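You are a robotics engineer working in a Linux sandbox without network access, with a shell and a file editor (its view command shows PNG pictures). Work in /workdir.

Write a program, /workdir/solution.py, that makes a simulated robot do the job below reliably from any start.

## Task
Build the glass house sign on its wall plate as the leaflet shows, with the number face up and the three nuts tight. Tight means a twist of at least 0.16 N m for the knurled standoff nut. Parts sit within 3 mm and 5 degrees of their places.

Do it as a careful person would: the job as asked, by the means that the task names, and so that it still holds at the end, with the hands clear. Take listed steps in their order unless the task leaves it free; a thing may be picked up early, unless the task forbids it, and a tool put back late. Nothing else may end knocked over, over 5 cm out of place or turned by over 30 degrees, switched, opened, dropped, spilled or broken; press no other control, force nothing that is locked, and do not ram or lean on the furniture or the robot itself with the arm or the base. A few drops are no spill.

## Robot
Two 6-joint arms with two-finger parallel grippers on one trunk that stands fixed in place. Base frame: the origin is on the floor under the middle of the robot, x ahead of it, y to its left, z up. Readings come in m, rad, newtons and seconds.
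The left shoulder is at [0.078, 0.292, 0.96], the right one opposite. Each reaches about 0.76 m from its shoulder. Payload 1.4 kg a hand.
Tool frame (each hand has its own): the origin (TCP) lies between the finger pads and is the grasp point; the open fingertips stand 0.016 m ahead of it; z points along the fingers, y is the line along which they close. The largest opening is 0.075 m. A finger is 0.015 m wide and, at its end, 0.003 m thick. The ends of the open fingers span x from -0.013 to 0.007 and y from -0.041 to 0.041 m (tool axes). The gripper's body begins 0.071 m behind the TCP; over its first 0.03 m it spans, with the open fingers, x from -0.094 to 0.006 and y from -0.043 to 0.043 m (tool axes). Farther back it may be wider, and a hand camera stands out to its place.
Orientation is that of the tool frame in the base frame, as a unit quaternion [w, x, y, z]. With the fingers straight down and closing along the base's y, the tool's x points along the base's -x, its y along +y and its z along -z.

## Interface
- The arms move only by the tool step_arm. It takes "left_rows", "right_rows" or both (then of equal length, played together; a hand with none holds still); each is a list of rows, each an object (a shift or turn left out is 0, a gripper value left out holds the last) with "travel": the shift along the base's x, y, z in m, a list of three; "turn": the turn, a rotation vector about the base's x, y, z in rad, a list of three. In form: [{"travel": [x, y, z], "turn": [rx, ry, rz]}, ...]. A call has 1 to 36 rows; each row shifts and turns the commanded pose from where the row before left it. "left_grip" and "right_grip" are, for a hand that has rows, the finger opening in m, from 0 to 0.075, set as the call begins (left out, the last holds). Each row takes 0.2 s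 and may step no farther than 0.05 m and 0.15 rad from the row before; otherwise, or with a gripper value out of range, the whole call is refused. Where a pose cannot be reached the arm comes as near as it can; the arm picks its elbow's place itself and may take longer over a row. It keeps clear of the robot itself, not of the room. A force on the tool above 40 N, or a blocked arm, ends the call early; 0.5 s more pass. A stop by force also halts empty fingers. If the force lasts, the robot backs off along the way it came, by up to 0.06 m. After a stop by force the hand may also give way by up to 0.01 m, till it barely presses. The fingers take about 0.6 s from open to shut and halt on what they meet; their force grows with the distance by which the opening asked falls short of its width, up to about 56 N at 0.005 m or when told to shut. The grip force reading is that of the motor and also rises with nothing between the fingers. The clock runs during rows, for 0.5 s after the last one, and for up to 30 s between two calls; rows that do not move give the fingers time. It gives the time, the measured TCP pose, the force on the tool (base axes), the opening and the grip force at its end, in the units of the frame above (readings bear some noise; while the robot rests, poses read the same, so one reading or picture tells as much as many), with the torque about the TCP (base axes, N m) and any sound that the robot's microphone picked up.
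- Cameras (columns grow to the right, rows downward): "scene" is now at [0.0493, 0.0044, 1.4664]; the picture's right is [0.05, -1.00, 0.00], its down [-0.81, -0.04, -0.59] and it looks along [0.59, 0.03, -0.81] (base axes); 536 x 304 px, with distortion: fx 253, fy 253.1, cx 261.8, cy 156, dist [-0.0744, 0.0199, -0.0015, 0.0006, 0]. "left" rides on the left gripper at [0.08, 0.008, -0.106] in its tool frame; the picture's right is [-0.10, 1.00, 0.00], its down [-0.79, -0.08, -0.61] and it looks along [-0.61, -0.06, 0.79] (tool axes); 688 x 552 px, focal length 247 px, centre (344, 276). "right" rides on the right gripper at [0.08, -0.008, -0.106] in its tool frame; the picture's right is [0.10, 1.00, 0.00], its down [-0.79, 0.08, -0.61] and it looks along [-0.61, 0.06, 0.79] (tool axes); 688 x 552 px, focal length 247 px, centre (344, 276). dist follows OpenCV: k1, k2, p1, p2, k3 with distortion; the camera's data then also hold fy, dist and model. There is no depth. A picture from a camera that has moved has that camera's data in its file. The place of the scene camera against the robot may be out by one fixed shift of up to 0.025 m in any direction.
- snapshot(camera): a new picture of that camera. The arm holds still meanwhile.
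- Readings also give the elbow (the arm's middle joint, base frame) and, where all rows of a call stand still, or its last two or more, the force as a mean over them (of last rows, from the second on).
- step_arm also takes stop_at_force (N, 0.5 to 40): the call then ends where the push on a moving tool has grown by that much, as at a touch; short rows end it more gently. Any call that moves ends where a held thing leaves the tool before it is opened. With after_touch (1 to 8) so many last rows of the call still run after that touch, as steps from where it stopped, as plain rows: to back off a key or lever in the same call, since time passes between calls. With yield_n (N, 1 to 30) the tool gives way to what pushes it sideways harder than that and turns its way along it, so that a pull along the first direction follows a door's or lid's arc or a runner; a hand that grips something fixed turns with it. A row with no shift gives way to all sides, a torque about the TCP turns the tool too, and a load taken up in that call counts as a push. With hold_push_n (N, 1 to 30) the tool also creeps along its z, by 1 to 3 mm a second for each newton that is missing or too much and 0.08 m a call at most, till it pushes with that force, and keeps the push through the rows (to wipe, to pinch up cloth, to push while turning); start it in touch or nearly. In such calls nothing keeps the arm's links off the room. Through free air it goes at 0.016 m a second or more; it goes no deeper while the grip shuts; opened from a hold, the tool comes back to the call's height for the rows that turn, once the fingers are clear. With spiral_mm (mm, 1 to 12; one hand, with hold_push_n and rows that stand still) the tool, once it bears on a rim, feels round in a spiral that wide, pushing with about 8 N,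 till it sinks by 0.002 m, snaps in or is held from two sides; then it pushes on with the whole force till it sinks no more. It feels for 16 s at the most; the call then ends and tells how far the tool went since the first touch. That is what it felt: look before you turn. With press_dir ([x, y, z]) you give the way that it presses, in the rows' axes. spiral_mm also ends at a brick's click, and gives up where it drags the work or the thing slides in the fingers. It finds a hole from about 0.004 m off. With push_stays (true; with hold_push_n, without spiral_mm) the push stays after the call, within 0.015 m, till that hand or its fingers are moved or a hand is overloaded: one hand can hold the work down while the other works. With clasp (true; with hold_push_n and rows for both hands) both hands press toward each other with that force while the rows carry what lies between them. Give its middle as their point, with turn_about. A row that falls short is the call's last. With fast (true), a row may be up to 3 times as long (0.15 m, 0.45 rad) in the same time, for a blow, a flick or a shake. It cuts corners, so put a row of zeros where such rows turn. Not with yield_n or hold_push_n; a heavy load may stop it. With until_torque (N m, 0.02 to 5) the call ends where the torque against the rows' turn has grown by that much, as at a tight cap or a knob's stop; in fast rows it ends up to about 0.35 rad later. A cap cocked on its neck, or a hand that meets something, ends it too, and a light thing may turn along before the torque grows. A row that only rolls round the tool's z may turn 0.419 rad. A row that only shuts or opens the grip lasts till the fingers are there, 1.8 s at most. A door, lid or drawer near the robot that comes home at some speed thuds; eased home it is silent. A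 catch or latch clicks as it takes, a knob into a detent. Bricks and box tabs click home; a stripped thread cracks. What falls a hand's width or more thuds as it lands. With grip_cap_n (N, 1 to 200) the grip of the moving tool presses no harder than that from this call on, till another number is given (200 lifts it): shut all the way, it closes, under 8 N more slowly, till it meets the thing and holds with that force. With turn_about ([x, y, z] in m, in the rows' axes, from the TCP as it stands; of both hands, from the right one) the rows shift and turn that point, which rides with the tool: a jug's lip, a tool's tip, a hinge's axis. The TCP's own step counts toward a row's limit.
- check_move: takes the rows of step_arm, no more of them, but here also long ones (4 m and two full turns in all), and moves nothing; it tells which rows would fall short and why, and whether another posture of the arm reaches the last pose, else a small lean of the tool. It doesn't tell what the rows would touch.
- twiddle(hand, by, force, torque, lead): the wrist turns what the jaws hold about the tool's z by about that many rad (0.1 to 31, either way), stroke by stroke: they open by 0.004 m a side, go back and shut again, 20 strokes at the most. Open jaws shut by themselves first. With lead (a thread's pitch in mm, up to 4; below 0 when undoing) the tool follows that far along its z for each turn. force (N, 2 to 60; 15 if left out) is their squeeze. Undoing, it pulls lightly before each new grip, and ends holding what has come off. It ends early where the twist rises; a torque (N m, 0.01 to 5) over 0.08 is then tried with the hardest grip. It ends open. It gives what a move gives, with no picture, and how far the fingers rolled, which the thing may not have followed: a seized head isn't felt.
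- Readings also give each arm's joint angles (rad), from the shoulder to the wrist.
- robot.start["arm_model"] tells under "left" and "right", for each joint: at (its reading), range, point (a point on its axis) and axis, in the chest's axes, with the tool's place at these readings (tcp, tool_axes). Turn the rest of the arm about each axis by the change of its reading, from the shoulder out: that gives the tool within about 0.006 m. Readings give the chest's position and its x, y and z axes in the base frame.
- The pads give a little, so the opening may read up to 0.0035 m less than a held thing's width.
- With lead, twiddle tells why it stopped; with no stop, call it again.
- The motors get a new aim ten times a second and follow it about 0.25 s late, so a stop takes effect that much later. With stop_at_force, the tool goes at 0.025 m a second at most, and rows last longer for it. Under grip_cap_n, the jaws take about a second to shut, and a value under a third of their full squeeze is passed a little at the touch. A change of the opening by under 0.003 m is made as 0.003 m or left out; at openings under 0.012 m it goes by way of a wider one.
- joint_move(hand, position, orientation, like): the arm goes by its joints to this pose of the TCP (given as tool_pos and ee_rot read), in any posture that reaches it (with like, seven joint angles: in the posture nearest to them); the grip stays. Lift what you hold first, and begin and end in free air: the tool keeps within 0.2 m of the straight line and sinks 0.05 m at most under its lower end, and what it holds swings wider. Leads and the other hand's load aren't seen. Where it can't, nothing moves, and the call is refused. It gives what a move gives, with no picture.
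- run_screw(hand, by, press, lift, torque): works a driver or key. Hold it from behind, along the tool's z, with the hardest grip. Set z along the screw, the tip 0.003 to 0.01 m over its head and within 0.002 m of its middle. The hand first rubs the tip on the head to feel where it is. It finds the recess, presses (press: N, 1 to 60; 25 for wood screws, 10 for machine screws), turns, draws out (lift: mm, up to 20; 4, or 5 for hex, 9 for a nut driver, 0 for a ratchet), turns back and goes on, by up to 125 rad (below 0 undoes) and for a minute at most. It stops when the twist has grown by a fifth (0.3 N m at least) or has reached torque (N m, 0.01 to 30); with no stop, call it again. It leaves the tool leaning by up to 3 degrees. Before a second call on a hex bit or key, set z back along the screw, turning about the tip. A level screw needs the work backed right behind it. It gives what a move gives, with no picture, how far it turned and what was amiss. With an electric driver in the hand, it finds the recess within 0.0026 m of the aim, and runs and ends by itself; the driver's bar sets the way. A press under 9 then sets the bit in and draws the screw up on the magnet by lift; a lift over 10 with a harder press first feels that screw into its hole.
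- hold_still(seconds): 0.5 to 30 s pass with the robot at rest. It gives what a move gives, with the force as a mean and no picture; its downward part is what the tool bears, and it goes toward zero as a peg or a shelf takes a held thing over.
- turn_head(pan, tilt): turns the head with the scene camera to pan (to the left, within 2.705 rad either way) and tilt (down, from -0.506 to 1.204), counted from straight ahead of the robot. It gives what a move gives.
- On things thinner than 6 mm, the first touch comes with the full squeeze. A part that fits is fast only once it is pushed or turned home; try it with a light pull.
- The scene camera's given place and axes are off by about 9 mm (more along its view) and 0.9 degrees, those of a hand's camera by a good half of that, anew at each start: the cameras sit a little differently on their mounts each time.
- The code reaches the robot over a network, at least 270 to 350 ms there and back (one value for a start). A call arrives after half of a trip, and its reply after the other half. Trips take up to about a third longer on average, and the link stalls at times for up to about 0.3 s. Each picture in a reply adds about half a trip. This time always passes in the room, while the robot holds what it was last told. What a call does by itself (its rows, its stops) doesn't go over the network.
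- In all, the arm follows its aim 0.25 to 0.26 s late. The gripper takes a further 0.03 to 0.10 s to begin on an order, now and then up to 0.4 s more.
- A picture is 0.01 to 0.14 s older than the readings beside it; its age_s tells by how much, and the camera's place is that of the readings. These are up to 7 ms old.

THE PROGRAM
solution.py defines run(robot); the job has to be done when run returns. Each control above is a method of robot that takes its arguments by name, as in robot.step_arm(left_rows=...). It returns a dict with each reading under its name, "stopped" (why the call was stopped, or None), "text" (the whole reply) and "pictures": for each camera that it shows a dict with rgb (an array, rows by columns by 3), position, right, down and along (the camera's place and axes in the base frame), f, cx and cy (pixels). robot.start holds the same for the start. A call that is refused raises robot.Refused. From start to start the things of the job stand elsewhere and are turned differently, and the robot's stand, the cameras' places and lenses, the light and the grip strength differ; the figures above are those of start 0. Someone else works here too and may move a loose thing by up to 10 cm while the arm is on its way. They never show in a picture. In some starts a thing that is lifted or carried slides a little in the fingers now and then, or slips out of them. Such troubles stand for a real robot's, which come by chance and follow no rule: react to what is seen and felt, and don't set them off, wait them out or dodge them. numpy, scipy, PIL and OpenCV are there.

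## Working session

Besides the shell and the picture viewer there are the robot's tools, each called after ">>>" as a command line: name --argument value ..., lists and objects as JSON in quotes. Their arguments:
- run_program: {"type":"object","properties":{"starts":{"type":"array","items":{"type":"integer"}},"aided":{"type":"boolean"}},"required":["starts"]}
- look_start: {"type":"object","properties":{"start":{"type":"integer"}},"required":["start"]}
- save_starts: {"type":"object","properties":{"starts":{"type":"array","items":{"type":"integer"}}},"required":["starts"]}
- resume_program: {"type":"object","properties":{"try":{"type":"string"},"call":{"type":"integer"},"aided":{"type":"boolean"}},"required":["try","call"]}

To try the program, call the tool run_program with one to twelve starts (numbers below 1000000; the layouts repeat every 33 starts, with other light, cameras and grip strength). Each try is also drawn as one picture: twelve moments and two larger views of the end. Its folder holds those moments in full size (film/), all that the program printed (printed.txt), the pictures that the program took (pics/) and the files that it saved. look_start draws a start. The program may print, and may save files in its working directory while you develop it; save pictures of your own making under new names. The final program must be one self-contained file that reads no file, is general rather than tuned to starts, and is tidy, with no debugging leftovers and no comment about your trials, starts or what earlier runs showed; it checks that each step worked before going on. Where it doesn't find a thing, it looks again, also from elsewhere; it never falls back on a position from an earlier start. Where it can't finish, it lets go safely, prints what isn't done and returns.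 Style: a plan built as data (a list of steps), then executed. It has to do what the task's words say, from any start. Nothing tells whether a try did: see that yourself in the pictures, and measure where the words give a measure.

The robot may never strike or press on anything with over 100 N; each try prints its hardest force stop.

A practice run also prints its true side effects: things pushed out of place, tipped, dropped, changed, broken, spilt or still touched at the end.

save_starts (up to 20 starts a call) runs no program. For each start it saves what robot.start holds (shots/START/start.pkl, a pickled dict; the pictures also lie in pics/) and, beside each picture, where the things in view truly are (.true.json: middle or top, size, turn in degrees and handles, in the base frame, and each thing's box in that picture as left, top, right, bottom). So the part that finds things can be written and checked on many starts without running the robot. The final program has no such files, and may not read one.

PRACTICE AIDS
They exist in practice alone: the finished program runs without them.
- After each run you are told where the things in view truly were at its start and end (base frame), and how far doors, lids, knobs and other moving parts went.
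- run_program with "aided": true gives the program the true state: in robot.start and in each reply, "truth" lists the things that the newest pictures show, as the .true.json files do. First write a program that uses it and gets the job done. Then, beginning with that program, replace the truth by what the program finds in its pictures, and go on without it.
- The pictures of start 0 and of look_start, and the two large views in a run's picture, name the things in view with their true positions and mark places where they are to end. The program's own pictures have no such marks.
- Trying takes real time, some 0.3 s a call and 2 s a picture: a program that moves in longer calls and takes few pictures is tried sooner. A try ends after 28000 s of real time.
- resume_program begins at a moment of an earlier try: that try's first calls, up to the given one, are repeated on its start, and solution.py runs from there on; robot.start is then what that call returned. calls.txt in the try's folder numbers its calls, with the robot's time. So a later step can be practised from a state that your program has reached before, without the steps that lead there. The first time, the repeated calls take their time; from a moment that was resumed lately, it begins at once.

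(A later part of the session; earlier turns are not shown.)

```bash
cd /workdir && cat kit.py arm.py
```

```text
from vis import *

# The kit, in the board's frame: its origin is on the mat under the wall plate's middle.
STUDS = [0.05 * np.array([np.cos(a), np.sin(a), 0]) for a in np.radians([0, 120, 240])]
STUD_TOP = 0.123
POST_TOP = 0.06
POSTS = {"green": (0.02, 0.235), "clear": (0.02, -0.235)}
MAT_FRONT, MAT_BACK, MAT_SIDE = -0.179, 0.137, 0.347
ROW_X = -0.13
ROW_Y = {"long": (0.206, 0.258, 0.31), "short": (0.05, 0.102, 0.154),
         "bush": (-0.05, -0.102, -0.154), "nut": (-0.206, -0.258, -0.31)}
RADIUS = {"long": 0.0093, "short": 0.0093, "bush": 0.0103, "nut": 0.0113, "green": 0.0673, "clear": 0.0824}
HEIGHT = {"long": 0.028, "short": 0.016, "bush": 0.005, "nut": 0.0145, "green": 0.005, "clear": 0.005}
SEAT = {"long": 0.055, "green": 0.083, "short": 0.088, "clear": 0.104, "bush": 0.109, "nut": 0.114}
SHANK = 0.004
# Runs of the outline of the number on the clear disc, in mm, with the paint on their left.
NUMBER = [[(-16.2, 27), (-16.2, 3.5)], [(-10.7, 5), (-10.7, 19)], [(7.5, 12.5), (-11, 27.5)],
          [(-6, 17.5), (7.5, 6.3), (16, 4.2), (23, 7.5), (25.7, 15)],
          [(25, -28.5), (25, -5)], [(19.5, -6.5), (19.5, -21)], [(18, -22), (-16, -8)], [(-16, -13.7), (23, -29.2)]]


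def box(lo, hi):
    return np.array([(x, y, z) for x in (lo[0], hi[0]) for y in (lo[1], hi[1]) for z in (lo[2], hi[2])])


def board_shapes():
    """The mat's rim, the nest, the posts and the bushes' holders; then the board, the table and the leaflet's room."""
    rim = [line([MAT_BACK, -MAT_SIDE, 0], [MAT_BACK, MAT_SIDE, 0], X, MAT),
           line([MAT_FRONT, -MAT_SIDE, -0.001], [MAT_FRONT, MAT_SIDE, -0.001], -X, MAT)]
    rim += [line([MAT_FRONT, s * MAT_SIDE, 0], [MAT_BACK, s * MAT_SIDE, 0], s * Y, MAT) for s in (-1, 1)]
    nest = [(0.058 * np.cos(a), 0.058 * np.sin(a)) for a in np.radians(np.arange(30, 360, 60))]
    return ([Marks(Edges.join(rim)), Block(nest, 0, 0.05, WOOD, top=False)]
            + [Cylinder(0.0338, 0, POST_TOP, WOOD, at=at, top=False) for at in POSTS.values()]
            + [Cylinder(0.0086, 0, 0.012, WOOD, at=(ROW_X, y), top=False) for y in ROW_Y["bush"]]
            + [Lump(box((-0.181, -0.35, -0.02), (0.14, 0.35, -0.001))), Lump(box((-0.4, -0.7, -0.06), (0.4, 0.7, -0.02))),
               Lump(box((0.15, -0.35, -0.02), (0.3, 0.35, 0.25)))])


def plate_shapes():
    shapes = [Block([s[:2] for s in STUDS], 0.05, SEAT["long"], ANY, rounding=0.0148)]
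    for s in STUDS:
        shapes += [Cylinder(0.003, SEAT["long"] + 0.001, STUD_TOP - 0.002, ANY, at=s, top=False, bottom=False),
                   Cylinder(0.0018, STUD_TOP - 0.001, STUD_TOP, ANY, at=s, bottom=False)]
    return shapes


def part_shapes(kind, contrast=LIGHT):
    """A part's shapes. Its origin is the middle of its underside (of a bush: of its flange's underside)."""
    r, h = RADIUS[kind], HEIGHT[kind]
    if kind == "nut":
        return [Cylinder(r, 0, h - 0.0015, contrast, top=False), Cylinder(r - 0.0013, h - 0.0015, h, contrast, bottom=False)]
    if kind == "green":
        return [Cylinder(r, 0, h, GREEN), Marks(Edges.join([circle(0.005, s + h * Z, MINT) for s in STUDS]), Z)]
    if kind == "clear":
        inner = circle(0.0715, h * Z)
        paint = [circle(0.0755, h * Z, LIGHT), Edges(inner.points, inner.step, -inner.out, LIGHT)]
        for run in NUMBER:
            p = np.c_[np.array(run) * 1e-3, np.full(len(run), h)]
            paint += [line(a, b, np.cross(unit(b - a), Z), LIGHT, 0.0003) for a, b in zip(p, p[1:])]
        return [Cylinder(r, 0, h, MINT), Marks(Edges.join(paint), Z)]
    return [Cylinder(r, 0, h, contrast)]


def rest_place(kind, i=0):
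    """Where the kit's layout has a part."""
    if kind in POSTS:
        return np.array([*POSTS[kind], POST_TOP])
    return np.array([ROW_X, ROW_Y[kind][i], 0.012 if kind == "bush" else 0.0])


# A finger in the tool's frame, in mm (x, y outward from its pad, z): runs of its outline with their outward ways,
# and the corners of its two convex pieces. APEX is the corner that is lowest when the hand leans.
FINGER = [([(-6.7, 0, 14.7), (-16, 0, 5), (-26, 0.5, -6.7), (-39.4, 1.3, -23.1)], (-1, 0, 1)),
          ([(5.9, 3.2, 14), (5.9, 6.3, -4), (6, 7.7, -11.7), (5.9, 16.3, -31.9), (6, 22.9, -47.9)], (0, 1, 0)),
          ([(5, 0, 16), (-7, 0, 16)], (0, -1, 0.3)),
          ([(6, 0.3, 16), (6, 2.7, 16)], (0, 0, 1))]
FINGER_PIECES = [[(6, 0, 16), (-8, 0, 16), (6, 3, 16), (-8, 3, 16), (6, 0, -12), (6, 8, -12), (-31, 0, -12), (-31, 8, -12)],
                 [(6, 0, -12), (6, 8, -12), (-31, 0, -12), (-31, 8, -12), (6, 0, -70), (6, 30, -60), (-60, 0, -45),
                  (-94, 0, -70), (-94, 25, -70)]]
APEX = np.array([0.006, 0, 0.016])


def on_finger(points, side, opening):
    return (np.array(points) * 1e-3 + opening / 2 * Y) * [1, side, 1]


def finger_marks(opening):
    runs = []
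    for side in (-1, 1):
        for points, out in FINGER:
            p = on_finger(points, side, opening)
            runs += [line(a, b, np.array(out) * [1, side, 1], DARK, 0.0002) for a, b in zip(p, p[1:])]
    return [Marks(Edges.join(runs))]


@lru_cache(64)
def gripper_shapes(opening, margin=0.0):
    """The fingers, grown by a margin, the gripper's body and the wrist."""
    grown = box([-margin] * 3, [margin] * 3) if margin else np.zeros((1, 3))
    fingers = [Lump((on_finger(piece, side, opening)[:, None] + grown).reshape(-1, 3))
               for side in (-1, 1) for piece in FINGER_PIECES]
    return fingers + [Lump(box((-0.096, -0.046, -0.101), (0.008, 0.046, -0.069))), Lump(box((-0.08, -0.036, -0.23), (-0.008, 0.036, -0.1)))]


def camera_shapes(mount):
    """The hand camera's housing and its stalk."""
    housing = mount(box([-0.012, -0.012, -0.02], [0.012, 0.012, 0.002]))
    return [Lump(housing), Lump(np.r_[box((0.0, -0.006, -0.098), (0.008, 0.006, -0.082)), mount.p + box([-0.006] * 3, [0.006] * 3)])]
from kit import *

JOINTS = [0, 1, 3, 4, 5, 6]
FRICTION = np.radians([0.16, 0.4, 0.3, 0.26, 0.24, 0.22])
PLAY = np.radians([0.13, 0, 0, 0, 0, 0])
OPEN = 0.075


def facing(yaw, pitch, roll=0.0):
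    """The tool's axes: fingers leaning by pitch from straight down, toward yaw (degrees)."""
    yaw, pitch, roll = np.radians([yaw, pitch, roll])
    return rot(yaw * Z) @ rot(-pitch * Y) @ np.diag([-1.0, 1, -1]) @ rot(roll * Z)


class Arm:
    """One arm: its kinematics, and what pictures have shown of the error in its joint readings."""

    def __init__(self, start, side):
        self.side, self.sign = side, 1 if side == "left" else -1
        model, chest = start["arm_model"][side], np.array(start["chest position"])
        self.zero, self.limits = np.array(model["at"])[JOINTS], np.array(model["range"])[JOINTS]
        self.pivots, self.axes = np.array(model["point"])[JOINTS] + chest, unit(np.array(model["axis"])[JOINTS])
        u, _, vt = np.linalg.svd(np.array(model["tool_axes"]).T)
        self.tip = Pose(model["tcp"] + chest, u @ vt)
        self.sightings, self.doubt = [], np.eye(6) * np.radians(3) ** 2
        self.sag, self.slack = np.zeros(6), np.zeros(6)
        self.tool = Body(side, Pose())
        along = unit(np.array([-0.609, -0.06 * self.sign, 0.791]))
        down = unit(np.cross(along, [-0.098 * self.sign, 0.995, 0]))
        self.camera = Body("camera", Pose([0.0797, 0.008 * self.sign, -0.106], np.c_[np.cross(down, along), down, along]), self.tool)
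        self.fittings = camera_shapes(self.camera.pose)
        self.q = np.array(start[side + "_joint angles"])[JOINTS]
        self.read(start)
        self.aim = self.q.copy()

    def chain(self, q):
        """The tool's pose at these joint angles, its Jacobian, and the places of the joints."""
        link, pivots, axes = Pose(), [], []
        for pivot, axis, angle in zip(self.pivots, self.axes, q - self.zero):
            pivots.append(link(pivot))
            axes.append(link.R @ axis)
            R = rot(axis * angle)
            link = link @ Pose(pivot - R @ pivot, R)
        pose = link @ self.tip
        return pose, np.r_[np.cross(axes, pose.p - pivots).T, np.transpose(axes)], np.array(pivots)

    def solve(self, pose, q=None):
        """True joint angles for a tool pose, and by how much (rad) they keep inside their limits."""
        q = self.true() if q is None else q
        scale = np.array([1, 1, 1, 0.2, 0.2, 0.2])
        for _ in range(25):
            now, J, _ = self.chain(q)
            miss = pose.minus(now) * scale
            if np.linalg.norm(miss) < 2e-5:
                read = q - self.offset(q)
                return q, min((read - self.limits[:, 0]).min(), (self.limits[:, 1] - read).min())
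            J = J * scale[:, None]
            step = np.linalg.solve(J.T @ J + 1e-5 * np.eye(6), J.T @ miss)
            q = q + step * min(1, 0.5 / np.abs(step).max())
        return q, -1.0

    def offset(self, q):
        """True minus read joint angles: from pictures in like postures, and most of all from the last one."""
        if not self.sightings:
            return np.zeros(6)
        places, offsets = map(np.array, zip(*self.sightings))

        def usual(at):
            w = 1 / (0.15 ** 2 + ((places - at) ** 2).sum(1)) ** 2
            return w @ offsets / w.sum()

        return usual(q) + (offsets[-1] - usual(places[-1])) * np.exp(-((q - places[-1]) ** 2).sum() / 0.5 ** 2)

    def true(self):
        return self.q + self.slack + self.offset(self.q + self.offset(self.q))

    def read(self, reply):
        """Takes in new readings; the tool's position has finer digits than the joint angles."""
        q = np.array(reply[self.side + "_joint angles"])[JOINTS]
        pose, J, _ = self.chain(q)
        q = q + J[:3].T @ np.linalg.solve(J[:3] @ J[:3].T + 0.003 * np.eye(3), reply[self.side + "_tool_pos"] - pose.p)
        way = np.linalg.norm(q - self.q)
        self.doubt = self.doubt + np.eye(6) * np.radians(0.03 + 0.1 * min(way / 0.01, 1) + 0.5 * min(way, 1)) ** 2
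        self.slack = np.clip(self.slack - (q - self.q), -PLAY, PLAY)
        self.q, self.opening = q, reply[self.side + "_opening"]
        self.force, self.torque = np.array(reply[self.side + "_force"]), np.array(reply[self.side + "_wrist_torque"])
        self.tool.pose, self.tool.shapes = self.chain(self.true())[0], gripper_shapes(round(self.opening, 3), 0.0012)

    def prior(self):
        J = self.chain(self.true())[1]
        return self.tool.pose, J @ self.doubt @ J.T

    def sighted(self, cov):
        """Keeps what a picture has shown of the tool's true pose."""
        q = self.solve(self.tool.pose)[0]
        back = np.linalg.inv(self.chain(q)[1])
        self.doubt = back @ cov @ back.T
        self.sightings = [s for s in self.sightings if np.linalg.norm(s[0] - q) > 0.05] + [(q, q - self.q - self.slack)]

    def aims(self, path, pace):
        """Joint aims, one a row, that take the arm through these true joint angles in spite of friction and play."""
        aims, last = [self.aim], self.true()
        for q in path:
            end = q - self.offset(q) - self.sag + (FRICTION + PLAY) * np.clip((q - last) / np.radians(0.1), -1, 1)
            step = self.chain(end)[0].minus(self.chain(aims[-1])[0])
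            n = int(max(np.linalg.norm(step[:3]) / pace, np.linalg.norm(step[3:]) / 0.135, np.abs(end - aims[-1]).max() / 0.2)) + 1
            aims += list(np.linspace(aims[-1], end, n + 1)[1:])
            last = q
        return aims[1:]

    def run_up(self, q):
        """Aims that bring every joint to rest at q from the side that it comes from when the hand sinks."""
        sink = np.linalg.solve(self.chain(q)[1], [0, 0, -0.004, 0, 0, 0])
        way = np.where((sink < 0) & np.array([0, 1, 1, 1, 0, 0], bool), -1, 1)
        end = q - self.offset(q) - self.sag + (FRICTION + PLAY) * way
        back = way * (2 * (FRICTION + PLAY) + np.maximum(np.abs(sink), np.radians(0.15)))
        return [end - back, end - back, end - 0.3 * back, end]

    def rows(self, aims):
        """The rows for step_arm that lead through these aims."""
        rows, last = [], self.aim
        for aim in aims:
            for n in range(1, 20):
                poses = [self.chain(q)[0] for q in np.linspace(last, aim, n + 1)]
                steps = [b.minus(a) for a, b in zip(poses, poses[1:])]
                if all(np.linalg.norm(s[:3]) < 0.0495 and np.linalg.norm(s[3:]) < 0.149 for s in steps):
                    break
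            rows += [{"travel": s[:3].tolist(), "turn": s[3:].tolist()} for s in steps]
            last = aim
        return rows

    def learn(self, way, gain):
        """Updates the joints' sag from where they came to rest after a free move that ended this way."""
        lag = self.q - self.aim
        sag = np.where(np.abs(way) > np.radians(0.08), lag + FRICTION * np.sign(way), np.clip(self.sag, lag - FRICTION, lag + FRICTION))
        self.sag = self.sag + gain * (sag - self.sag)

    def bearing(self, point):
        """The way from the shoulder to a point, in degrees."""
        return np.degrees(np.arctan2(*(point - self.pivots[0])[1::-1]))

    def room(self, poses, enough=0.0):
        """How far (rad) the joints keep inside their limits at these poses; it gives up once that is not enough."""
        q, least = np.array([0, 0.5, 1.8, -0.2, 1.57, 0]), 1.0
        for pose in poses:
            q, room = self.solve(pose, q)
            least = min(least, room)
            if least <= enough:
                break
        return least

    def eased(self, pose, pivot):
        """The pose, leaned about a pivot by as little as brings it within reach."""
        across = rot(np.radians(self.bearing(pose([0, 0, -0.186]))) * Z) @ Y
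        for lean in sorted(np.radians(np.arange(-10, 10.1, 0.5)), key=abs):
            leaned = Pose(pivot, rot(lean * across)) @ Pose(-pivot) @ pose
            if self.room([leaned]) > 0.015:
                return leaned
        return pose
```

```bash
cd /workdir && cat cell.py job.py devlog.py solution.py
```

```text
from arm import *
from devlog import *  # DEV

TRAVEL_HEIGHT = 0.147


class Stuck(Exception):
    """A step that can't be done."""


def apex_at(point, R):
    """The tool pose that has the fingers' lowest corner at a point."""
    return Pose(point - R @ APEX, R)


def shifted(pose, by):
    return Pose(pose.p + by, pose.R)


def straight(a, b, step=0.012):
    """Poses on the straight way from a to b."""
    d = b.minus(a)
    n = int(max(np.linalg.norm(d[:3]) / step, np.linalg.norm(d[3:]) / 0.2)) + 1
    return [a.moved(d * (i + 1) / n) for i in range(n)]


def gap(solids, points):
    """How far the points keep from the convex solids."""
    return min((points @ s.planes[:, :3].T + s.planes[:, 3]).max(1).min() for s in solids)


class Cell:
    """The robot, its model of the work place, and the means to move and to look."""

    def __init__(self, robot):
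        self.robot = robot
        self.arms = [Arm(robot.start, side) for side in ("left", "right")]
        self.board = Body("board", Pose(), None, board_shapes())
        self.plate = Body("plate", Pose(), self.board, plate_shapes(), spread([1, 1, 0.2], [0.2, 0.2, 1]))
        self.parts = [Body(kind, Pose(rest_place(kind, i)), self.board, part_shapes(kind), spread([2, 2, 0.2], [0.2, 0.2, 2]))
                      for kind in RADIUS for i in range(1 if kind in POSTS else 3)]

    def things(self):
        return [self.board, self.plate] + self.parts

    def bodies(self):
        return self.things() + [arm.tool for arm in self.arms]

    def other(self, arm):
        return self.arms[arm is self.arms[0]]

    def held(self, arm):
        return [part for part in self.parts if part.parent is arm.tool]

    def hand(self, arm, opening):
        return gripper_shapes(round(opening, 3)) + arm.fittings

    def clearance(self, arm, pose, opening, skip=()):
        """How far the hand at this pose keeps from the things on the table."""
        solids = self.hand(arm, opening)
        corners, least, cloud = pose(np.concatenate([s.cloud for s in solids])), 1.0, []
        for body in self.things():
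            if body not in skip and body.parent not in [a.tool for a in self.arms]:
                place = body.world()
                least = min(least, gap(body.solids(), place.inv()(corners)))
                cloud += [place(s.cloud) for s in body.solids()]
        return min(least, gap(solids, pose.inv()(np.concatenate(cloud))))

    def apart(self, poses):
        """How far the two hands at these poses keep from each other, with what they hold."""
        solids = {arm: self.hand(arm, 0.05) for arm in poses}
        clouds = {arm: poses[arm](np.concatenate([s.cloud for s in solids[arm]]
                                                 + [part.pose(s.cloud) for part in self.held(arm) for s in part.solids()]))
                  for arm in poses}
        return min(gap(solids[arm], poses[arm].inv()(clouds[self.other(arm)])) for arm in poses)

    def play(self, aims, grips=None, gain=0.0, wait=1, **options):
        """Sends joint aims to the arms. Tells whether they were played to their end."""
        rows = {arm: arm.rows(a) for arm, a in aims.items()}
        count = max(len(r) for r in rows.values()) + wait
        ways = {arm: a[-1] - ([arm.aim] + a)[-2] for arm, a in aims.items()}
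        for first in range(0, count, 36):
            call = dict(options)
            for arm in aims:
                call[arm.side + "_rows"] = (rows[arm] + [{}] * (count - len(rows[arm])))[first:first + 36]
                if grips and arm in grips:
                    call[arm.side + "_grip"] = grips[arm]
            reply = self.robot.step_arm(**call)
            cut = bool(reply["stopped"]) or "out of reach" in reply["text"]
            for arm in self.arms:
                arm.read(reply)
            if cut:
                for arm in aims:
                    arm.aim = arm.q - arm.sag
                return False
        for arm in aims:
            arm.aim = aims[arm][-1]
            arm.learn(ways[arm], gain)
        return True

    def route(self, arm, poses):
        path, q = [], arm.true()
        for pose in poses:
            q, room = arm.solve(pose, q)
            if room < 0:
                note("unreachable", pose.p, q)  # DEV
                raise Stuck(f"the {arm.side} hand can't reach {np.round(pose.p, 2)}")
            path.append(q)
        return path

    def move(self, arm, poses, grip=None, pace=0.02, **options):
        """Takes an arm through these true tool poses."""
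        return self.play({arm: arm.aims(self.route(arm, poses), pace)}, None if grip is None else {arm: grip}, **options)

    def grip(self, arm, opening, wait=2, **options):
        return self.play({arm: [arm.aim]}, {arm: opening}, wait=wait, **options)

    def raised(self, arm, q):
        """Joint angles near q at which the hand and its load pass over everything on the board."""
        pose = arm.chain(q)[0]
        cloud = [s.cloud for s in self.hand(arm, 0.05)] + [part.pose(s.cloud) for part in self.held(arm) for s in part.solids()]
        short = self.board.pose.p[2] + TRAVEL_HEIGHT - pose(np.concatenate(cloud))[:, 2].min()
        home = unit((arm.pivots[0] - pose.p) * [1, 1, 0])
        for back in np.arange(0, 0.1, 0.01) if short > 0 else ():
            higher, room = arm.solve(shifted(pose, short * Z + back * home), q)
            if room > 0.01:
                return higher
        return q

    def overhead(self, arm, goal):
        """Joint angles that lead straight up, across and straight down to a tool pose."""
        first, last = arm.true(), self.route(arm, [goal])[0]
        path = []
        for q in (first, last):
            low, high = arm.chain(q)[0], arm.chain(self.raised(arm, q))[0]
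            path.append([q] + [arm.solve(pose, q)[0] for pose in straight(low, high, 0.04)])
        across = np.linspace(path[0][-1], path[1][-1], int(np.abs(path[0][-1] - path[1][-1]).max() / 0.35) + 2)[1:-1]
        path = path[0] + [self.raised(arm, q) for q in across] + path[1][::-1]
        return [q for q, before in zip(path[1:], path) if np.abs(q - before).max() > 1e-3] or [last]

    def travel(self, goals, grips=None, pace=0.042):
        """Takes the hands over the work to these poses."""
        return self.play({arm: arm.aims(self.overhead(arm, goal), pace) for arm, goal in goals.items()}, grips, gain=0.8, wait=2)

    def settle(self, arm, pose, within=0.0007, tries=4, way=()):
        """Brings the tool to rest at a pose, as far as the readings tell; each try comes in from the same side."""
        misses = []  # DEV
        for i in range(tries):
            path = self.route(arm, list(way if i == 0 else ()) + [pose])
            if not self.play({arm: arm.aims(path[:-1], 0.02) + arm.run_up(path[-1])}, gain=0.7):
                return False
            misses.append(fmt(arm.tool.pose.p - pose.p))  # DEV
            if np.linalg.norm((arm.tool.pose.p - pose.p) * [1, 1, 0.5]) < within:
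                break
        note("  settle", arm.side, *misses)  # DEV
        return True

    def picture(self, camera):
        return Picture(self.robot.snapshot(camera=camera)["pictures"][camera])

    def look(self, arms, free=(), coarse=0, tag=""):
        """Takes pictures with these hands and fits their poses, and those of the free bodies."""
        views = [View(self.picture(arm.side), arm.camera, self.bodies()) for arm in arms]
        priors = {arm.tool: arm.prior() for arm in arms}
        record(self, "state", tag, len(arms))  # DEV
        if coarse:
            for arm, view in zip(arms, views):
                coarse_aim(view, arm.tool, coarse)
            fit(views, priors, (8, 6, 4) if coarse > 12 else (5,))
        priors.update({body: (body.pose, body.doubt) for body in free})
        cov = fit(views, priors, swell=0.5)
        record(self, "fitted", tag, len(arms), views, priors)  # DEV
        for arm in arms:
            arm.sighted(cov[arm.tool])
        for body in free:
            body.doubt = cov[body] + np.minimum(spread(0.25, 0.25), np.diag(np.diag(body.doubt - cov[body])))
        return views
from cell import *

# How high over a part's origin the fingers' lowest corner takes it, and how far its foot reaches under that origin.
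GRIP_HEIGHT = {"long": 0.013, "short": 0.006, "bush": -0.001, "nut": 0.006}
FOOT = {"long": 0, "short": 0, "bush": SHANK, "nut": 0}
# Heights at which a part may be let go on its stud, the best first.
RELEASE = {"long": (0.063, 0.073, 0.088), "short": (0.094, 0.104), "bush": (0.1143,), "nut": (0.1205,)}
WIDE = 0.04
DISC_GAP = 0.02


class Job(Cell):
    """The steps of the assembly."""

    def park(self, arm):
        return Pose([0.33, 0.37 * arm.sign, self.board.pose.p[2] + 0.24], facing(0, 35))

    def stud(self, i, height):
        return self.plate.world()(STUDS[i] + height * Z)

    def calibrate(self):
        """Finds where each hand camera sits on its gripper, from the outline of the fingers against the wall."""
        self.travel({arm: Pose([0.48, 0.3 * arm.sign, 1.05], facing(0, 80)) for arm in self.arms})
        views = {arm: [] for arm in self.arms}
        for opening in (OPEN, 0.045, 0.018):
            self.play({arm: [arm.aim] for arm in self.arms}, {arm: opening for arm in self.arms}, wait=2)
            for arm in self.arms:
                fingers = Body("fingers", Pose(), arm.tool, finger_marks(arm.opening))
                views[arm].append(View(self.picture(arm.side), arm.camera, [fingers]))
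        for arm in self.arms:
            nominal = arm.camera.pose
            fit(views[arm], {arm.camera: (nominal, spread(4, 0.01))}, (16, 12, 8, 5, 4))
            fit(views[arm], {arm.camera: (nominal, spread(2, 0.2))}, (3, 2, 2, 1.5))
            note("mount", arm.side, fmt(arm.camera.pose.minus(nominal)), [round(v.agreement()[0], 2) for v in views[arm]])  # DEV

    def survey(self):
        """Looks over the board with both hands, which shows the arms' errors and where the parts are."""
        self.travel({arm: apex_at(self.board.pose([-0.16, 0.16 * arm.sign, 0.17]), facing(-15 * arm.sign, 45)) for arm in self.arms},
                    {arm: OPEN for arm in self.arms})
        self.look(self.arms, self.parts + [self.plate], coarse=33, tag="survey")

    def watch_pose(self, worker, poses, target, height):
        """A pose from which the other hand's camera sees the target from the side while the worker is at these poses."""
        arm = self.other(worker)
        ahead = np.degrees(np.arctan2(*(target - (poses[0] @ worker.camera.pose).p)[1::-1]))
        choices = [(abs(angle - 85) / 25 + (distance - 0.22) / 0.05 + abs(skew) / 25 + (pitch - 45) / 30, angle, distance, skew, pitch)
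                   for angle in (115, 100, 85, 70, 55, 40) for distance in (0.22, 0.25, 0.29, 0.34)
                   for skew in (-15, 0, 15, 30) for pitch in (45, 55, 65)]
        for _, angle, distance, skew, pitch in sorted(choices):
            way = ahead - arm.sign * angle
            R = facing(way + arm.sign * skew, pitch)
            eye = target - distance * rot(np.radians(way) * Z) @ X + (height + 0.0015 * (45 - pitch) * (height < 0.08)) * Z
            pose = Pose(eye - R @ arm.camera.pose.p, R)
            sight = (pose @ arm.camera.pose).inv()(target)
            if (-0.75 < sight[1] / sight[2] < -0.1 and min(self.apart({arm: pose, worker: p}) for p in poses) > 0.03
                    and arm.room([pose]) > 0.06 and self.clearance(arm, pose, OPEN) > 0.015):
                note("  watch", arm.side, angle, distance, skew, pitch)  # DEV
                return pose
        raise Stuck(f"the {arm.side} hand finds no place to watch from")

    def best_yaw(self, arm, points, pitch, opening, part, spare):
        """The yaw nearest to the arm's own way at which the fingers get to all these points with room to spare."""
        for turn in (0, 10, -10, 20, -20, 30, -30, 45, -45):
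            yaw = arm.bearing(points[0]) - arm.sign * turn
            poses = [apex_at(point, facing(yaw, pitch)) for point in points]
            if arm.room(poses, spare) > spare and self.clearance(arm, poses[-1], opening, [part]) > 0.004:
                return yaw
        return None

    def plan_grasp(self, part, stud):
        """Chooses the hand, its lean, its yaw at the part and at the stud, and the height at which it lets go."""
        kind = part.name
        source = part.world().p + GRIP_HEIGHT[kind] * Z
        choices = [(pitch + 100 * np.linalg.norm((source - arm.pivots[0])[:2]) + 1000 * release, arm.side, pitch, release)
                   for arm in self.arms for pitch in (45, 50, 54, 57, 60, 62) for release in RELEASE[kind]]
        for spare in (0.07, 0.02, -0.05):
            for _, side, pitch, release in sorted(choices):
                arm = self.arms[side == "right"]
                at_stud = [self.stud(stud, height + GRIP_HEIGHT[kind]) for height in (STUD_TOP + 0.02, release)]
                take = self.best_yaw(arm, [source + 0.05 * Z, source], pitch, WIDE, part, 0.05)
                put = None if take is None else self.best_yaw(arm, at_stud, pitch, 0.03, part, spare)
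                if put is not None:
                    return arm, pitch, take, put, release
        raise Stuck(f"no hand can take the {kind} to its stud")

    def pick(self, arm, part, R):
        """Takes a small part. Tells whether the fingers hold it."""
        kind, other = part.name, self.other(arm)
        self.travel({arm: apex_at(part.world()([-0.01, 0, 0.06]), R), other: self.park(other)}, {arm: WIDE})
        self.look([arm], [part], coarse=9, tag="hover")
        way = straight(arm.tool.pose, apex_at(part.world().p + 0.03 * Z, R), 0.02)
        for _ in range(3):
            goal = apex_at(part.world().p + GRIP_HEIGHT[kind] * Z, R)
            self.settle(arm, goal, 0.001, 3, way)
            self.look([arm], tag="grasp")
            way, miss = (), arm.tool.pose(APEX) - goal(APEX)
            if np.linalg.norm(miss) < 0.0016:
                break
        note("  grasp miss", fmt(miss), truth(part), part.world().p)  # DEV
        self.grip(arm, 0, wait=5, grip_cap_n=12)
        note("  opening", arm.opening, STATE["reply"][arm.side + "_gripper_force"])  # DEV
        if abs(arm.opening - 2 * RADIUS[kind] + 0.001) > 0.004:
            return False
        part.hand_over(arm.tool, spread([1, 0.3, 1], [0.4, 1.5, 0.4]))
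        part.pose.p[1] = 0
        part.shapes = part_shapes(kind, ANY)
        return True

    def carrying(self, part, point, R):
        """The tool pose, turned about as R, that holds the part upright with its origin at a point."""
        R = rot(np.cross(R @ part.pose.R[:, 2], Z)) @ R
        return Pose(point - R @ part.pose.p, R)

    def slip_on(self, kind, stud):
        """Puts a barrel, a bush or a nut on a stud."""
        part = min((p for p in self.parts if p.name == kind and p.parent is self.board), key=lambda p: abs(p.pose.p[1]))
        arm, pitch, take, put, release = self.plan_grasp(part, stud)
        note("plan", kind, stud, arm.side, pitch, round(take), round(put), release)  # DEV
        other, R = self.other(arm), facing(put, pitch)
        if not self.pick(arm, part, facing(take, pitch)):
            raise Stuck("missed")

        def over(height):
            return arm.eased(self.carrying(part, self.stud(stud, height), R), self.stud(stud, height))

        def report(what):  # DEV
            note("  " + what, fmt(self.plate.world().inv()(part.world().p) - STUDS[stud]), np.degrees(part.world().R[:2, 2]).round(1), truth(part), "F", arm.force, "plate", fmt(self.plate.pose.minus(Pose())))  # DEV

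        top = STUD_TOP + FOOT[kind]
        watch = self.watch_pose(arm, [over(top + 0.02), over(top - 0.02)], self.stud(stud, STUD_TOP), 0.045)
        self.travel({arm: over(top + 0.016), other: watch}, {other: OPEN})
        self.look([arm, other], [part, self.plate], coarse=9, tag="over")
        report("over")  # DEV
        for _ in range(5):
            self.settle(arm, over(top + 0.005))
            self.look([arm, other], [part, self.plate], tag="align")
            report("align")  # DEV
            if np.linalg.norm((part.world().p - self.stud(stud, top))[:2]) < 0.001:
                break
        self.move(arm, straight(arm.tool.pose, over(top - (0.006 if kind == "nut" else 0.008)), 0.004))
        part.doubt = part.doubt + spread([0.5, 0.1, 0.5], [0.2, 2, 0.2])
        self.plate.doubt = self.plate.doubt + spread([0.5, 0.5, 0.1], [0.2, 0.2, 0.5])
        self.look([arm, other], [part, self.plate], tag="on")
        report("on")  # DEV
        if kind != "nut":
            self.move(arm, straight(arm.tool.pose, over(release), 0.006))
            self.look([arm, other], [part, self.plate], tag="low")  # DEV
            report("low")  # DEV
        else:
            self.move(arm, self.swing(arm.tool.pose, stud, -20))
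        self.grip(arm, 0.034, wait=1)
        part.hand_over(self.plate, spread([0.4, 0.4, 2], [0.3, 0.3, 0.1]))
        part.pose, part.stud = Pose(STUDS[stud] + (STUD_TOP - 0.0025 if kind == "nut" else SEAT[kind]) * Z), stud
        self.move(arm, straight(arm.tool.pose, shifted(arm.tool.pose, 0.025 * Z)))
        self.plate.doubt = self.plate.doubt + spread([0.5, 0.5, 0.1], [0.2, 0.2, 0.5])
        self.look([arm, other], [part, self.plate], coarse=6, tag="done")
        report("done")  # DEV

    def swing(self, pose, stud, angle):
        """Tool poses on the way round a stud."""
        axis, n = self.stud(stud, STUD_TOP), int(abs(angle) / 7.5) + 1
        return [Pose(axis, rot(np.radians(angle) * (i + 1) / n * Z)) @ Pose(-axis) @ pose for i in range(n)]

    def plan_disc(self, disc):
        """Chooses a hand and a hold on the disc's rim that serve both at the post and over the studs.

        Returns the hand, and the tool's pose in the disc's frame on the rim and just outside it."""
        kind = disc.name
        source, goal = disc.world(), self.plate.world() @ Pose(SEAT[kind] * Z)
        choices = []
        for arm in self.arms:
            own = (arm.bearing(source.p) + arm.bearing(goal.p)) / 2
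            cross = source.p[1] * arm.sign < self.board.pose.p[1] * arm.sign
            choices += [(abs(yaw - own) / 30 + abs(aside) / 25 + 2 * cross, arm.side, yaw, aside, roll)
                        for yaw in range(-80, 81, 5) for aside in (0, 20, -20, 40, -40, 60, -60, 80, -80, 100, -100) for roll in (-90, 90)]
        best, most = None, -0.1
        for _, side, yaw, aside, roll in sorted(choices):
            arm, R = self.arms[side == "right"], facing(yaw, 90, roll)
            inward = rot(np.radians(yaw + aside) * Z) @ X
            hold = Pose(HEIGHT[kind] / 2 * Z - (RADIUS[kind] - 0.014) * inward - R @ [-0.003, 0, 0.008], R)
            clear = shifted(hold, -0.036 * inward)
            room = arm.room([goal @ hold, goal @ clear, shifted(goal @ hold, 0.06 * Z), source @ clear, source @ hold], most)
            if (room > most and self.clearance(arm, goal @ hold, 0.013, [disc]) > 0.004
                    and self.clearance(arm, source @ hold, DISC_GAP, [disc]) > 0.005
                    and self.clearance(arm, source @ clear, DISC_GAP) > 0.005):
                best, most = (arm, hold, clear), room + 0.01
                chosen = (side, yaw, aside, roll, round(room, 2))  # DEV
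                if room > 0.07:
                    break
        if best is None:
            raise Stuck(f"no hand can take the {kind} disc to the studs")
        note("plan", kind, *chosen)  # DEV
        return best

    def lay_disc(self, kind):
        """Takes a disc by its rim and lowers it over the three studs."""
        disc = next(p for p in self.parts if p.name == kind)
        arm, hold, clear = self.plan_disc(disc)
        other = self.other(arm)

        def report(what):  # DEV
            note("  " + what, fmt((self.plate.world().inv() @ disc.world()).minus(Pose())), truth(disc), "F", arm.force, "plate", fmt(self.plate.pose.minus(Pose())))  # DEV

        def over(height):
            place = self.plate.world() @ Pose(height * Z)
            return arm.eased(place @ disc.pose.inv(), place.p)

        self.travel({arm: shifted(disc.world() @ clear, 0.04 * Z), other: self.park(other)}, {arm: DISC_GAP})
        self.look([arm], [disc], coarse=15, tag="disc hover")
        self.settle(arm, disc.world() @ clear, 0.002, 2, straight(arm.tool.pose, disc.world() @ clear)[:-1])
        self.look([arm], [disc], coarse=6, tag="disc near")
        way = straight(arm.tool.pose, disc.world() @ clear)[-1:] + straight(disc.world() @ clear, disc.world() @ hold)[:-1]
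        self.settle(arm, disc.world() @ hold, 0.001, 3, way)
        self.look([arm], [disc], tag="disc at")
        note("  grasp miss", fmt(arm.tool.pose.minus(disc.world() @ hold)), truth(disc))  # DEV
        self.grip(arm, 0, wait=4, grip_cap_n=200)
        note("  opening", arm.opening, STATE["reply"][arm.side + "_gripper_force"])  # DEV
        disc.hand_over(arm.tool, spread([1.5, 1, 1.5], [2, 1, 2]))
        self.look([arm], [disc], tag="disc shut")  # DEV
        note("  ", truth(disc))  # DEV
        watch = self.watch_pose(arm, [over(STUD_TOP + 0.03), over(SEAT[kind])], self.plate.world()(STUD_TOP * Z), 0.12)
        self.travel({arm: over(STUD_TOP + 0.024), other: watch}, {other: OPEN}, pace=0.025)
        self.look([arm, other], [disc, self.plate], coarse=12, tag="disc over")
        report("over")  # DEV
        for _ in range(6):
            self.settle(arm, over(STUD_TOP + 0.007))
            self.look([arm, other], [disc, self.plate], tag="disc align")
            report("align")  # DEV
            miss = (self.plate.world().inv() @ disc.world())(STUDS) - STUDS
            if np.linalg.norm(miss[:, :2], axis=1).max() < 0.0012 and np.ptp(miss[:, 2]) < 0.002:
                break
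        for height in (STUD_TOP - 0.009, SEAT[kind] + 0.004, SEAT[kind] - 0.001):
            self.move(arm, straight(arm.tool.pose, over(height), 0.005))
            disc.doubt = disc.doubt + spread(0.3, 0.5)
            self.look([arm, other], [disc, self.plate], tag="disc down")
            report("down")  # DEV
        away = arm.tool.pose.R @ hold.R.T @ (clear.p - hold.p)
        self.grip(arm, 0.013)
        disc.hand_over(self.plate, spread([1, 1, 1], [0.5, 0.5, 1]))
        disc.pose = Pose([*disc.pose.p[:2], SEAT[kind]], rot(rotvec(disc.pose.R) * Z))
        self.move(arm, straight(arm.tool.pose, shifted(arm.tool.pose, away), 0.006))
        self.look([arm, other], [disc, self.plate], tag="disc done")
        report("done")  # DEV
import pickle, time, builtins, os
import numpy as np
np.set_printoptions(linewidth=200, suppress=True, precision=4, legacy="1.25")
T0 = time.time()
os.getcwd() == "/workdir" or os.makedirs("log", exist_ok=True)
STATE = dict(calls=0, move=0.0, pic=0.0, pics=0, n=0, recent=[], reply={}, truth=None)


def note(*a):
    with open("dev.txt", "a") as f:
        builtins.print(*a, file=f)


def fmt(d):
    d = np.asarray(d)
    return "[" + " ".join("%.1f" % v for v in d[:3] * 1e3) + (" ; " + " ".join("%.1f" % v for v in np.degrees(d[3:])) if len(d) > 3 else "") + "]"


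class Spy:
    def __init__(self, robot):
        self.robot, self.start, self.Refused = robot, robot.start, robot.Refused

    def __getattr__(self, name):
        def call(**k):
            t = time.time()
            STATE["calls"] += 1
            r = getattr(self.robot, name)(**k)
            if r.get("truth"):
                STATE["truth"] = r["truth"]
            if name == "snapshot":
                STATE["pic"] += time.time() - t
                STATE["pics"] += 1
                STATE["recent"] = STATE["recent"][-3:] + [(k["camera"], r["pictures"][k["camera"]])]
            else:
                STATE["move"] += time.time() - t
                STATE["reply"] = {a: b for a, b in r.items() if a not in ("pictures", "truth")}
                odd = [l for l in r["text"].split("\n") if "reach" in l or "sound" in l or "stop" in l or "heard" in l]
                if odd:
                    note("   !!", r["time"], odd)
            return r
        return call


def state(c):
    B = c.bodies() + [a.camera for a in c.arms]
    return [(b.name, b.pose.p, b.pose.R, B.index(b.parent) if b.parent else None) for b in B], [a.opening for a in c.arms]


def record(c, kind, tag, n, views=None, priors=None):
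    if kind == "state":
        STATE["before"] = state(c)
        return
    STATE["n"] += 1
    B = c.bodies()
    pickle.dump(dict(tag=tag, before=STATE["before"], state=state(c), pics=STATE["recent"][-n:], truth=STATE["truth"], reply=STATE["reply"],
                     priors={B.index(b): (p.p, p.R, cov) for b, (p, cov) in priors.items() if b in B}), open("log/%03d.pkl" % STATE["n"], "wb"))
    items = list(priors.items())
    note("look#%d" % STATE["n"], tag, *[f"| {b.name} {fmt(b.pose.minus(p[0]))} " + "/".join("%.2f" % v.agreement(None if b.name in ("left", "right") else [b])[0]
                                       for v in views if b.name not in ("left", "right") or v.camera.parent is b) for b, p in items[:5]])


NAMES = {"long": "long", "short": "short", "bush": "bush", "nut": "nut", "green": "green", "clear": "clear", "plate": "plate"}


def truth(body):
    p = body.world().p
    T = [t for t in STATE["truth"] or [] if NAMES[body.name] in t["name"]]
    if not T:
        return ""
    t = min(T, key=lambda t: np.linalg.norm(t["centre"] - p))
    return f"true {t['centre']} foot {t['foot_top_z'][0]} yaw {t['yaw']} tilt {t['tilt']}"


def checkpoint(c, name):
    robot, c.robot = c.robot, None
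    pickle.dump((c, {k: STATE[k] for k in ("calls", "n")}), open(f"ck_{name}.pkl", "wb"))
    c.robot = robot
    note(f"=== {name}: calls {STATE['calls']} sim {STATE['reply'].get('time')} real {time.time() - T0:.0f} cpu {time.process_time():.0f} move {STATE['move']:.0f} pic {STATE['pic']:.0f}/{STATE['pics']}")
import os
os.environ['OMP_NUM_THREADS']=os.environ['OPENBLAS_NUM_THREADS']='1'
import sys; sys.path.insert(0,'/workdir')
from job import *
import traceback
PLAN=[('calibrate',),('survey',)]+[('slip_on','long',i) for i in range(3)]+[('lay_disc','green')]+[('slip_on','short',i) for i in range(3)]+[('lay_disc','clear')]+[('slip_on','bush',i) for i in range(3)]
def run(robot):
    c=Job(Spy(robot))
    C=np.array([t for t in robot.start['truth'] if 'green' in t['name']][0]['centre'])-[0.02,0.235,0.0625]; C[2]=0.76
    c.board.pose=Pose(C)
    try:
        for i,(name,*args) in enumerate(PLAN):
            getattr(c,name)(*args)
            checkpoint(c,'%02d'%(i+1))
    except Exception: note(traceback.format_exc())
```

View /workdir/start0/pics/000_scene.png

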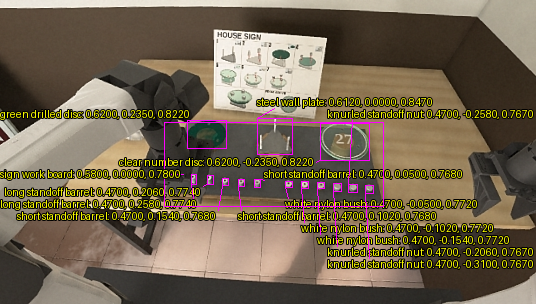

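```bash
cd /workdir && ls runs runs/011_start0 runs/011_start0/film | head -80; cat replay.py m0.py show.py | head -150
```

```text
runs:
002_start1
005_start0
006_start0
007_start0
007_start10
007_start13
007_start2
007_start3
007_start7
008_start0
008_start10
008_start2
009_start0
009_start2
010_start0
011_start0
011_start1

runs/011_start0:
calls.txt
ck_01.pkl
ck_02.pkl
ck_03.pkl
ck_04.pkl
ck_05.pkl
ck_06.pkl
ck_07.pkl
ck_08.pkl
ck_09.pkl
ck_10.pkl
ck_11.pkl
ck_12.pkl
ck_13.pkl
dev.txt
film
film.png
log
pics
printed.txt
solution.py

runs/011_start0/film:
00_0s.png
01_25s.png
02_52s.png
03_90s.png
04_118s.png
05_153s.png
06_197s.png
07_248s.png
08_313s.png
09_440s.png
10_544s.png
11_656s.png
from arm import *
from show import sheet
import pickle,glob,sys
from m0 import draw
def load(run): return pickle.load(open(glob.glob(f'/workdir/runs/{run}/log.pkl')[0],'rb'))
def build(state):
    S,ops=state; B=[]
    for name,p,R,par in S:
        sh=board_shapes() if name=='board' else plate_shapes() if name=='plate' else part_shapes(name) if name in RADIUS else gripper_lumps(ops[name=='right']) if name!='camera' else []
        B.append(Body(name,Pose(p,R),None,sh))
    for b,s in zip(B,S): b.parent=None if s[3] is None else B[s[3]]
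    return B
def looks(log,which='fitted'):
    pics=[]
    for i,e in enumerate(log):
        if e['kind']=='move': pics=[]
        if e['kind']=='pic': pics=[p for p in pics if p['cam']!=e['cam']]+[e]
        if e['kind']==which: yield e,[p for p in pics if p['tag']==e['tag']]
def views(e,pics):
    B=build(e['state']); V=[]
    for p in pics:
        v=View(Picture(p['pic']),B[-2+(p['cam']=='right')],B[:-2]); v.search(2); v.tag=f"{p['cam'][0]} {p['tag']}"; V.append(v)
    return B,V
def label(im,t):
    im=np.ascontiguousarray(im); cv2.putText(im,t,(3,14),0,0.5,(0,0,255),1); return im
if __name__=='__main__':
    # run cols scale half centre(hand letter or full) overlay tags
    run,cols,scale,half,who,over=sys.argv[1:7]; ims=[]
    for e,pics in looks(load(run)):
        if not any(e['tag']==t or (t[-1]=='*' and e['tag'].startswith(t[:-1])) for t in sys.argv[7:]): continue
        B,V=views(e,pics)
        for v in V:
            if over=='0': v.edges=v.edges[:1]; v.owner=v.owner[:1]; v.weight=v.weight[:1]; v.found=v.found[:1]; v.normal=v.normal[:1]
            c=None if who=='f' else ((B[1].world()([0,0,0.1]) if who=='p' else B[-4+(who=='r')].world()([0.006,0,0.016])-0.012*Z),int(half))
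            ims.append(label(draw(v,int(scale),crop=c),v.tag))
    sheet(ims,int(cols))
from vis import *
from show import *
import dev
def mount(h):
    s=1 if h=='left' else -1
    al=unit(np.array([-0.609,-0.060*s,0.791])); ri=unit(np.array([-0.098*s,0.995,0.])); ri=unit(ri-al*(ri@al))
    return Pose([0.0797,0.008*s,-0.106],np.c_[ri,np.cross(al,ri),al])
def box(lo,hi): return np.array([[x,y,z] for x in (lo[0],hi[0]) for y in (lo[1],hi[1]) for z in (lo[2],hi[2])])
def gripper(op,m=0.004):
    out=[Lump(box((-0.1,-0.05,-0.2),(0.012,0.05,-0.066)))]
    for s in (-1,1):
        pts=np.array([[0.007,0,0.018],[-0.013,0,0.018],[0.007,0.004,0.018],[-0.013,0.004,0.018],[0.01,0,-0.072],[0.01,0.034,-0.066],[-0.094,0,-0.072],[-0.094,0.03,-0.072]])
        pts[:,1]=s*(pts[:,1]+op/2)
        out.append(Lump((pts[:,None]+box([-m]*3,[m]*3)).reshape(-1,3)))
    return out
def draw(v,scale=1,flip=True,crop=None):
    im=np.ascontiguousarray((v.picture.img[:,:,::-1]*255).astype('uint8'))
    if scale!=1: im=cv2.resize(im,None,fx=scale,fy=scale,interpolation=cv2.INTER_CUBIC)
    uv=v.pixels(v.placed(v.edges.points)); r=v.misfit()
    for p,w,e in zip(uv,v.weight,r):
        c=(0,255,0) if w>0.2 and abs(e)<0.6 else (0,255,255) if w>0.2 and abs(e)<1.2 else (0,0,255)
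        x,y=np.round((p+0.5)*scale-0.5).astype(int)
        if 0<=y<im.shape[0] and 0<=x<im.shape[1]: im[y:y+1+(scale>1),x:x+1+(scale>1)]=c
    if crop is not None:
        c=np.round(v.pixels(np.array(crop[0]))*scale).astype(int); k=int(crop[1]*scale)
        im=np.pad(im,((k,k),(k,k),(0,0))); c=np.clip(c,0,[im.shape[1]-2*k,im.shape[0]-2*k]); im=im[c[1]:c[1]+2*k,c[0]:c[0]+2*k]
    return np.ascontiguousarray(im[::-1,::-1] if flip else im)
if __name__=='__main__':
    board=Body('board',Pose([0.6,0,0.76]))
    B=[]
    def add(name,p,shapes): b=Body(name,Pose(p),board,shapes); B.append(b); return b
    add('matfar',[0.14,0,0],[Marks(line([0,-.35,0],[0,.35,0],X,MAT))])
    add('matnear',[-0.18,0,-0.001],[Marks(line([0,-.35,0],[0,.35,0],-X,MAT))])
    for s in (-1,1):
        add('matside',[0,s*.35,0],[Marks(line([-.18,0,0],[.14,0,0],s*Y,MAT))])
        add('post',[0.02,s*.235,0],[Cylinder(0.025,0,0.06,WOOD,top=False)])
    add('green',[0.02,.235,0.06],[Cylinder(0.0675,0,0.005,GREEN)])
    add('clear',[0.02,-.235,0.06],[Cylinder(0.0825,0,0.005,MINT)])
    hexa=[(0.055*np.cos(a),0.055*np.sin(a)) for a in np.radians(np.arange(6)*60+30)]
    add('nest',[0,0,0],[Block(hexa,0,0.05,WOOD,top=False)])
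    tri=[(0.048*np.cos(a),0.048*np.sin(a)) for a in np.radians([0,120,240])]
    add('plate',[0,0,0.05],[Block(tri,0,0.004,ANY,rounding=0.017)])
    for t in tri: add('stud',[*t,0.054],[Cylinder(0.0025,0.002,0.068,LIGHT,top=False,bottom=False)])
    for i in range(3):
        add('long',[-.13,.206+.052*i,0],[Cylinder(0.009,0,0.028,LIGHT)])
        add('short',[-.13,.05+.052*i,0],[Cylinder(0.009,0,0.016,LIGHT)])
        add('bush',[-.13,-.05-.052*i,0],[Cylinder(0.010,0.013,0.017,LIGHT),Cylinder(0.007,0,0.013,WOOD,top=False)])
        add('nut',[-.13,-.206-.052*i,0],[Cylinder(0.011,0,0.0135,LIGHT,top=False),Cylinder(0.0095,0.0135,0.015,LIGHT,bottom=False)])
    V=[];pri={};ims=[]
    for e in pics('006'):
        if e['cam']=='scene': continue
        h=e['cam']; T=Pose(*dev.pose(e['r'],h)); T=Pose(T.p,rot(rotvec(T.R)))
        tool=Body('tool',T,None,gripper(e['r'][h+'_opening'])); cam=Body('cam',mount(h),tool)
        v=View(Picture(e['pic']),cam,B+[tool])
        coarse_aim(v,tool,33)
        fit([v],{tool:(T,spread(15,4))},(12,8,6,4,3,2,2))
        d=tool.pose.minus(T); print(h,e['tag'],np.round(d[:3]*1e3,1),np.round(np.degrees(d[3:]),2),np.round(v.agreement(),2))
        ims.append(draw(v)); V.append(v); pri[tool]=(T,spread(15,4))
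    sheet([ims[i] for i in (2,4,7,9,14,18)],3)
import pickle,cv2,numpy as np,sys
def pics(run):
    import glob
    return [e for e in pickle.load(open(glob.glob(f'/workdir/runs/{run}*/log.pkl')[0],'rb')) if e['kind']=='pic']
def sheet(ims,cols,out='/workdir/tmp/a.png',scale=1):
    H=max(i.shape[0] for i in ims);W=max(i.shape[1] for i in ims)
    ims=[np.pad(i,((0,H-i.shape[0]),(0,W-i.shape[1]),(0,0))) for i in ims]
    ims+=[np.zeros_like(ims[0])]*(-len(ims)%cols)
    S=np.vstack([np.hstack(ims[i:i+cols]) for i in range(0,len(ims),cols)])
    if scale!=1: S=cv2.resize(S,None,fx=scale,fy=scale,interpolation=cv2.INTER_AREA if scale<1 else cv2.INTER_CUBIC)
    cv2.imwrite(out,S)
def img(e,flip=True,label=True):
    im=e['pic']['rgb'][:,:,::-1]
    if flip and e['cam']!='scene': im=im[::-1,::-1]
    im=np.ascontiguousarray(im)
    if label: cv2.putText(im,e['cam']+' '+str(e['tag']),(5,20),0,0.6,(0,0,255),2)
    return im
if __name__=='__main__':
    P=pics(sys.argv[1]); sel=sys.argv[4:]
    P=[e for e in P if not sel or any(str(e['tag']).startswith(s) for s in sel)]
    sheet([img(e) for e in P],int(sys.argv[2]),scale=float(sys.argv[3]))
```

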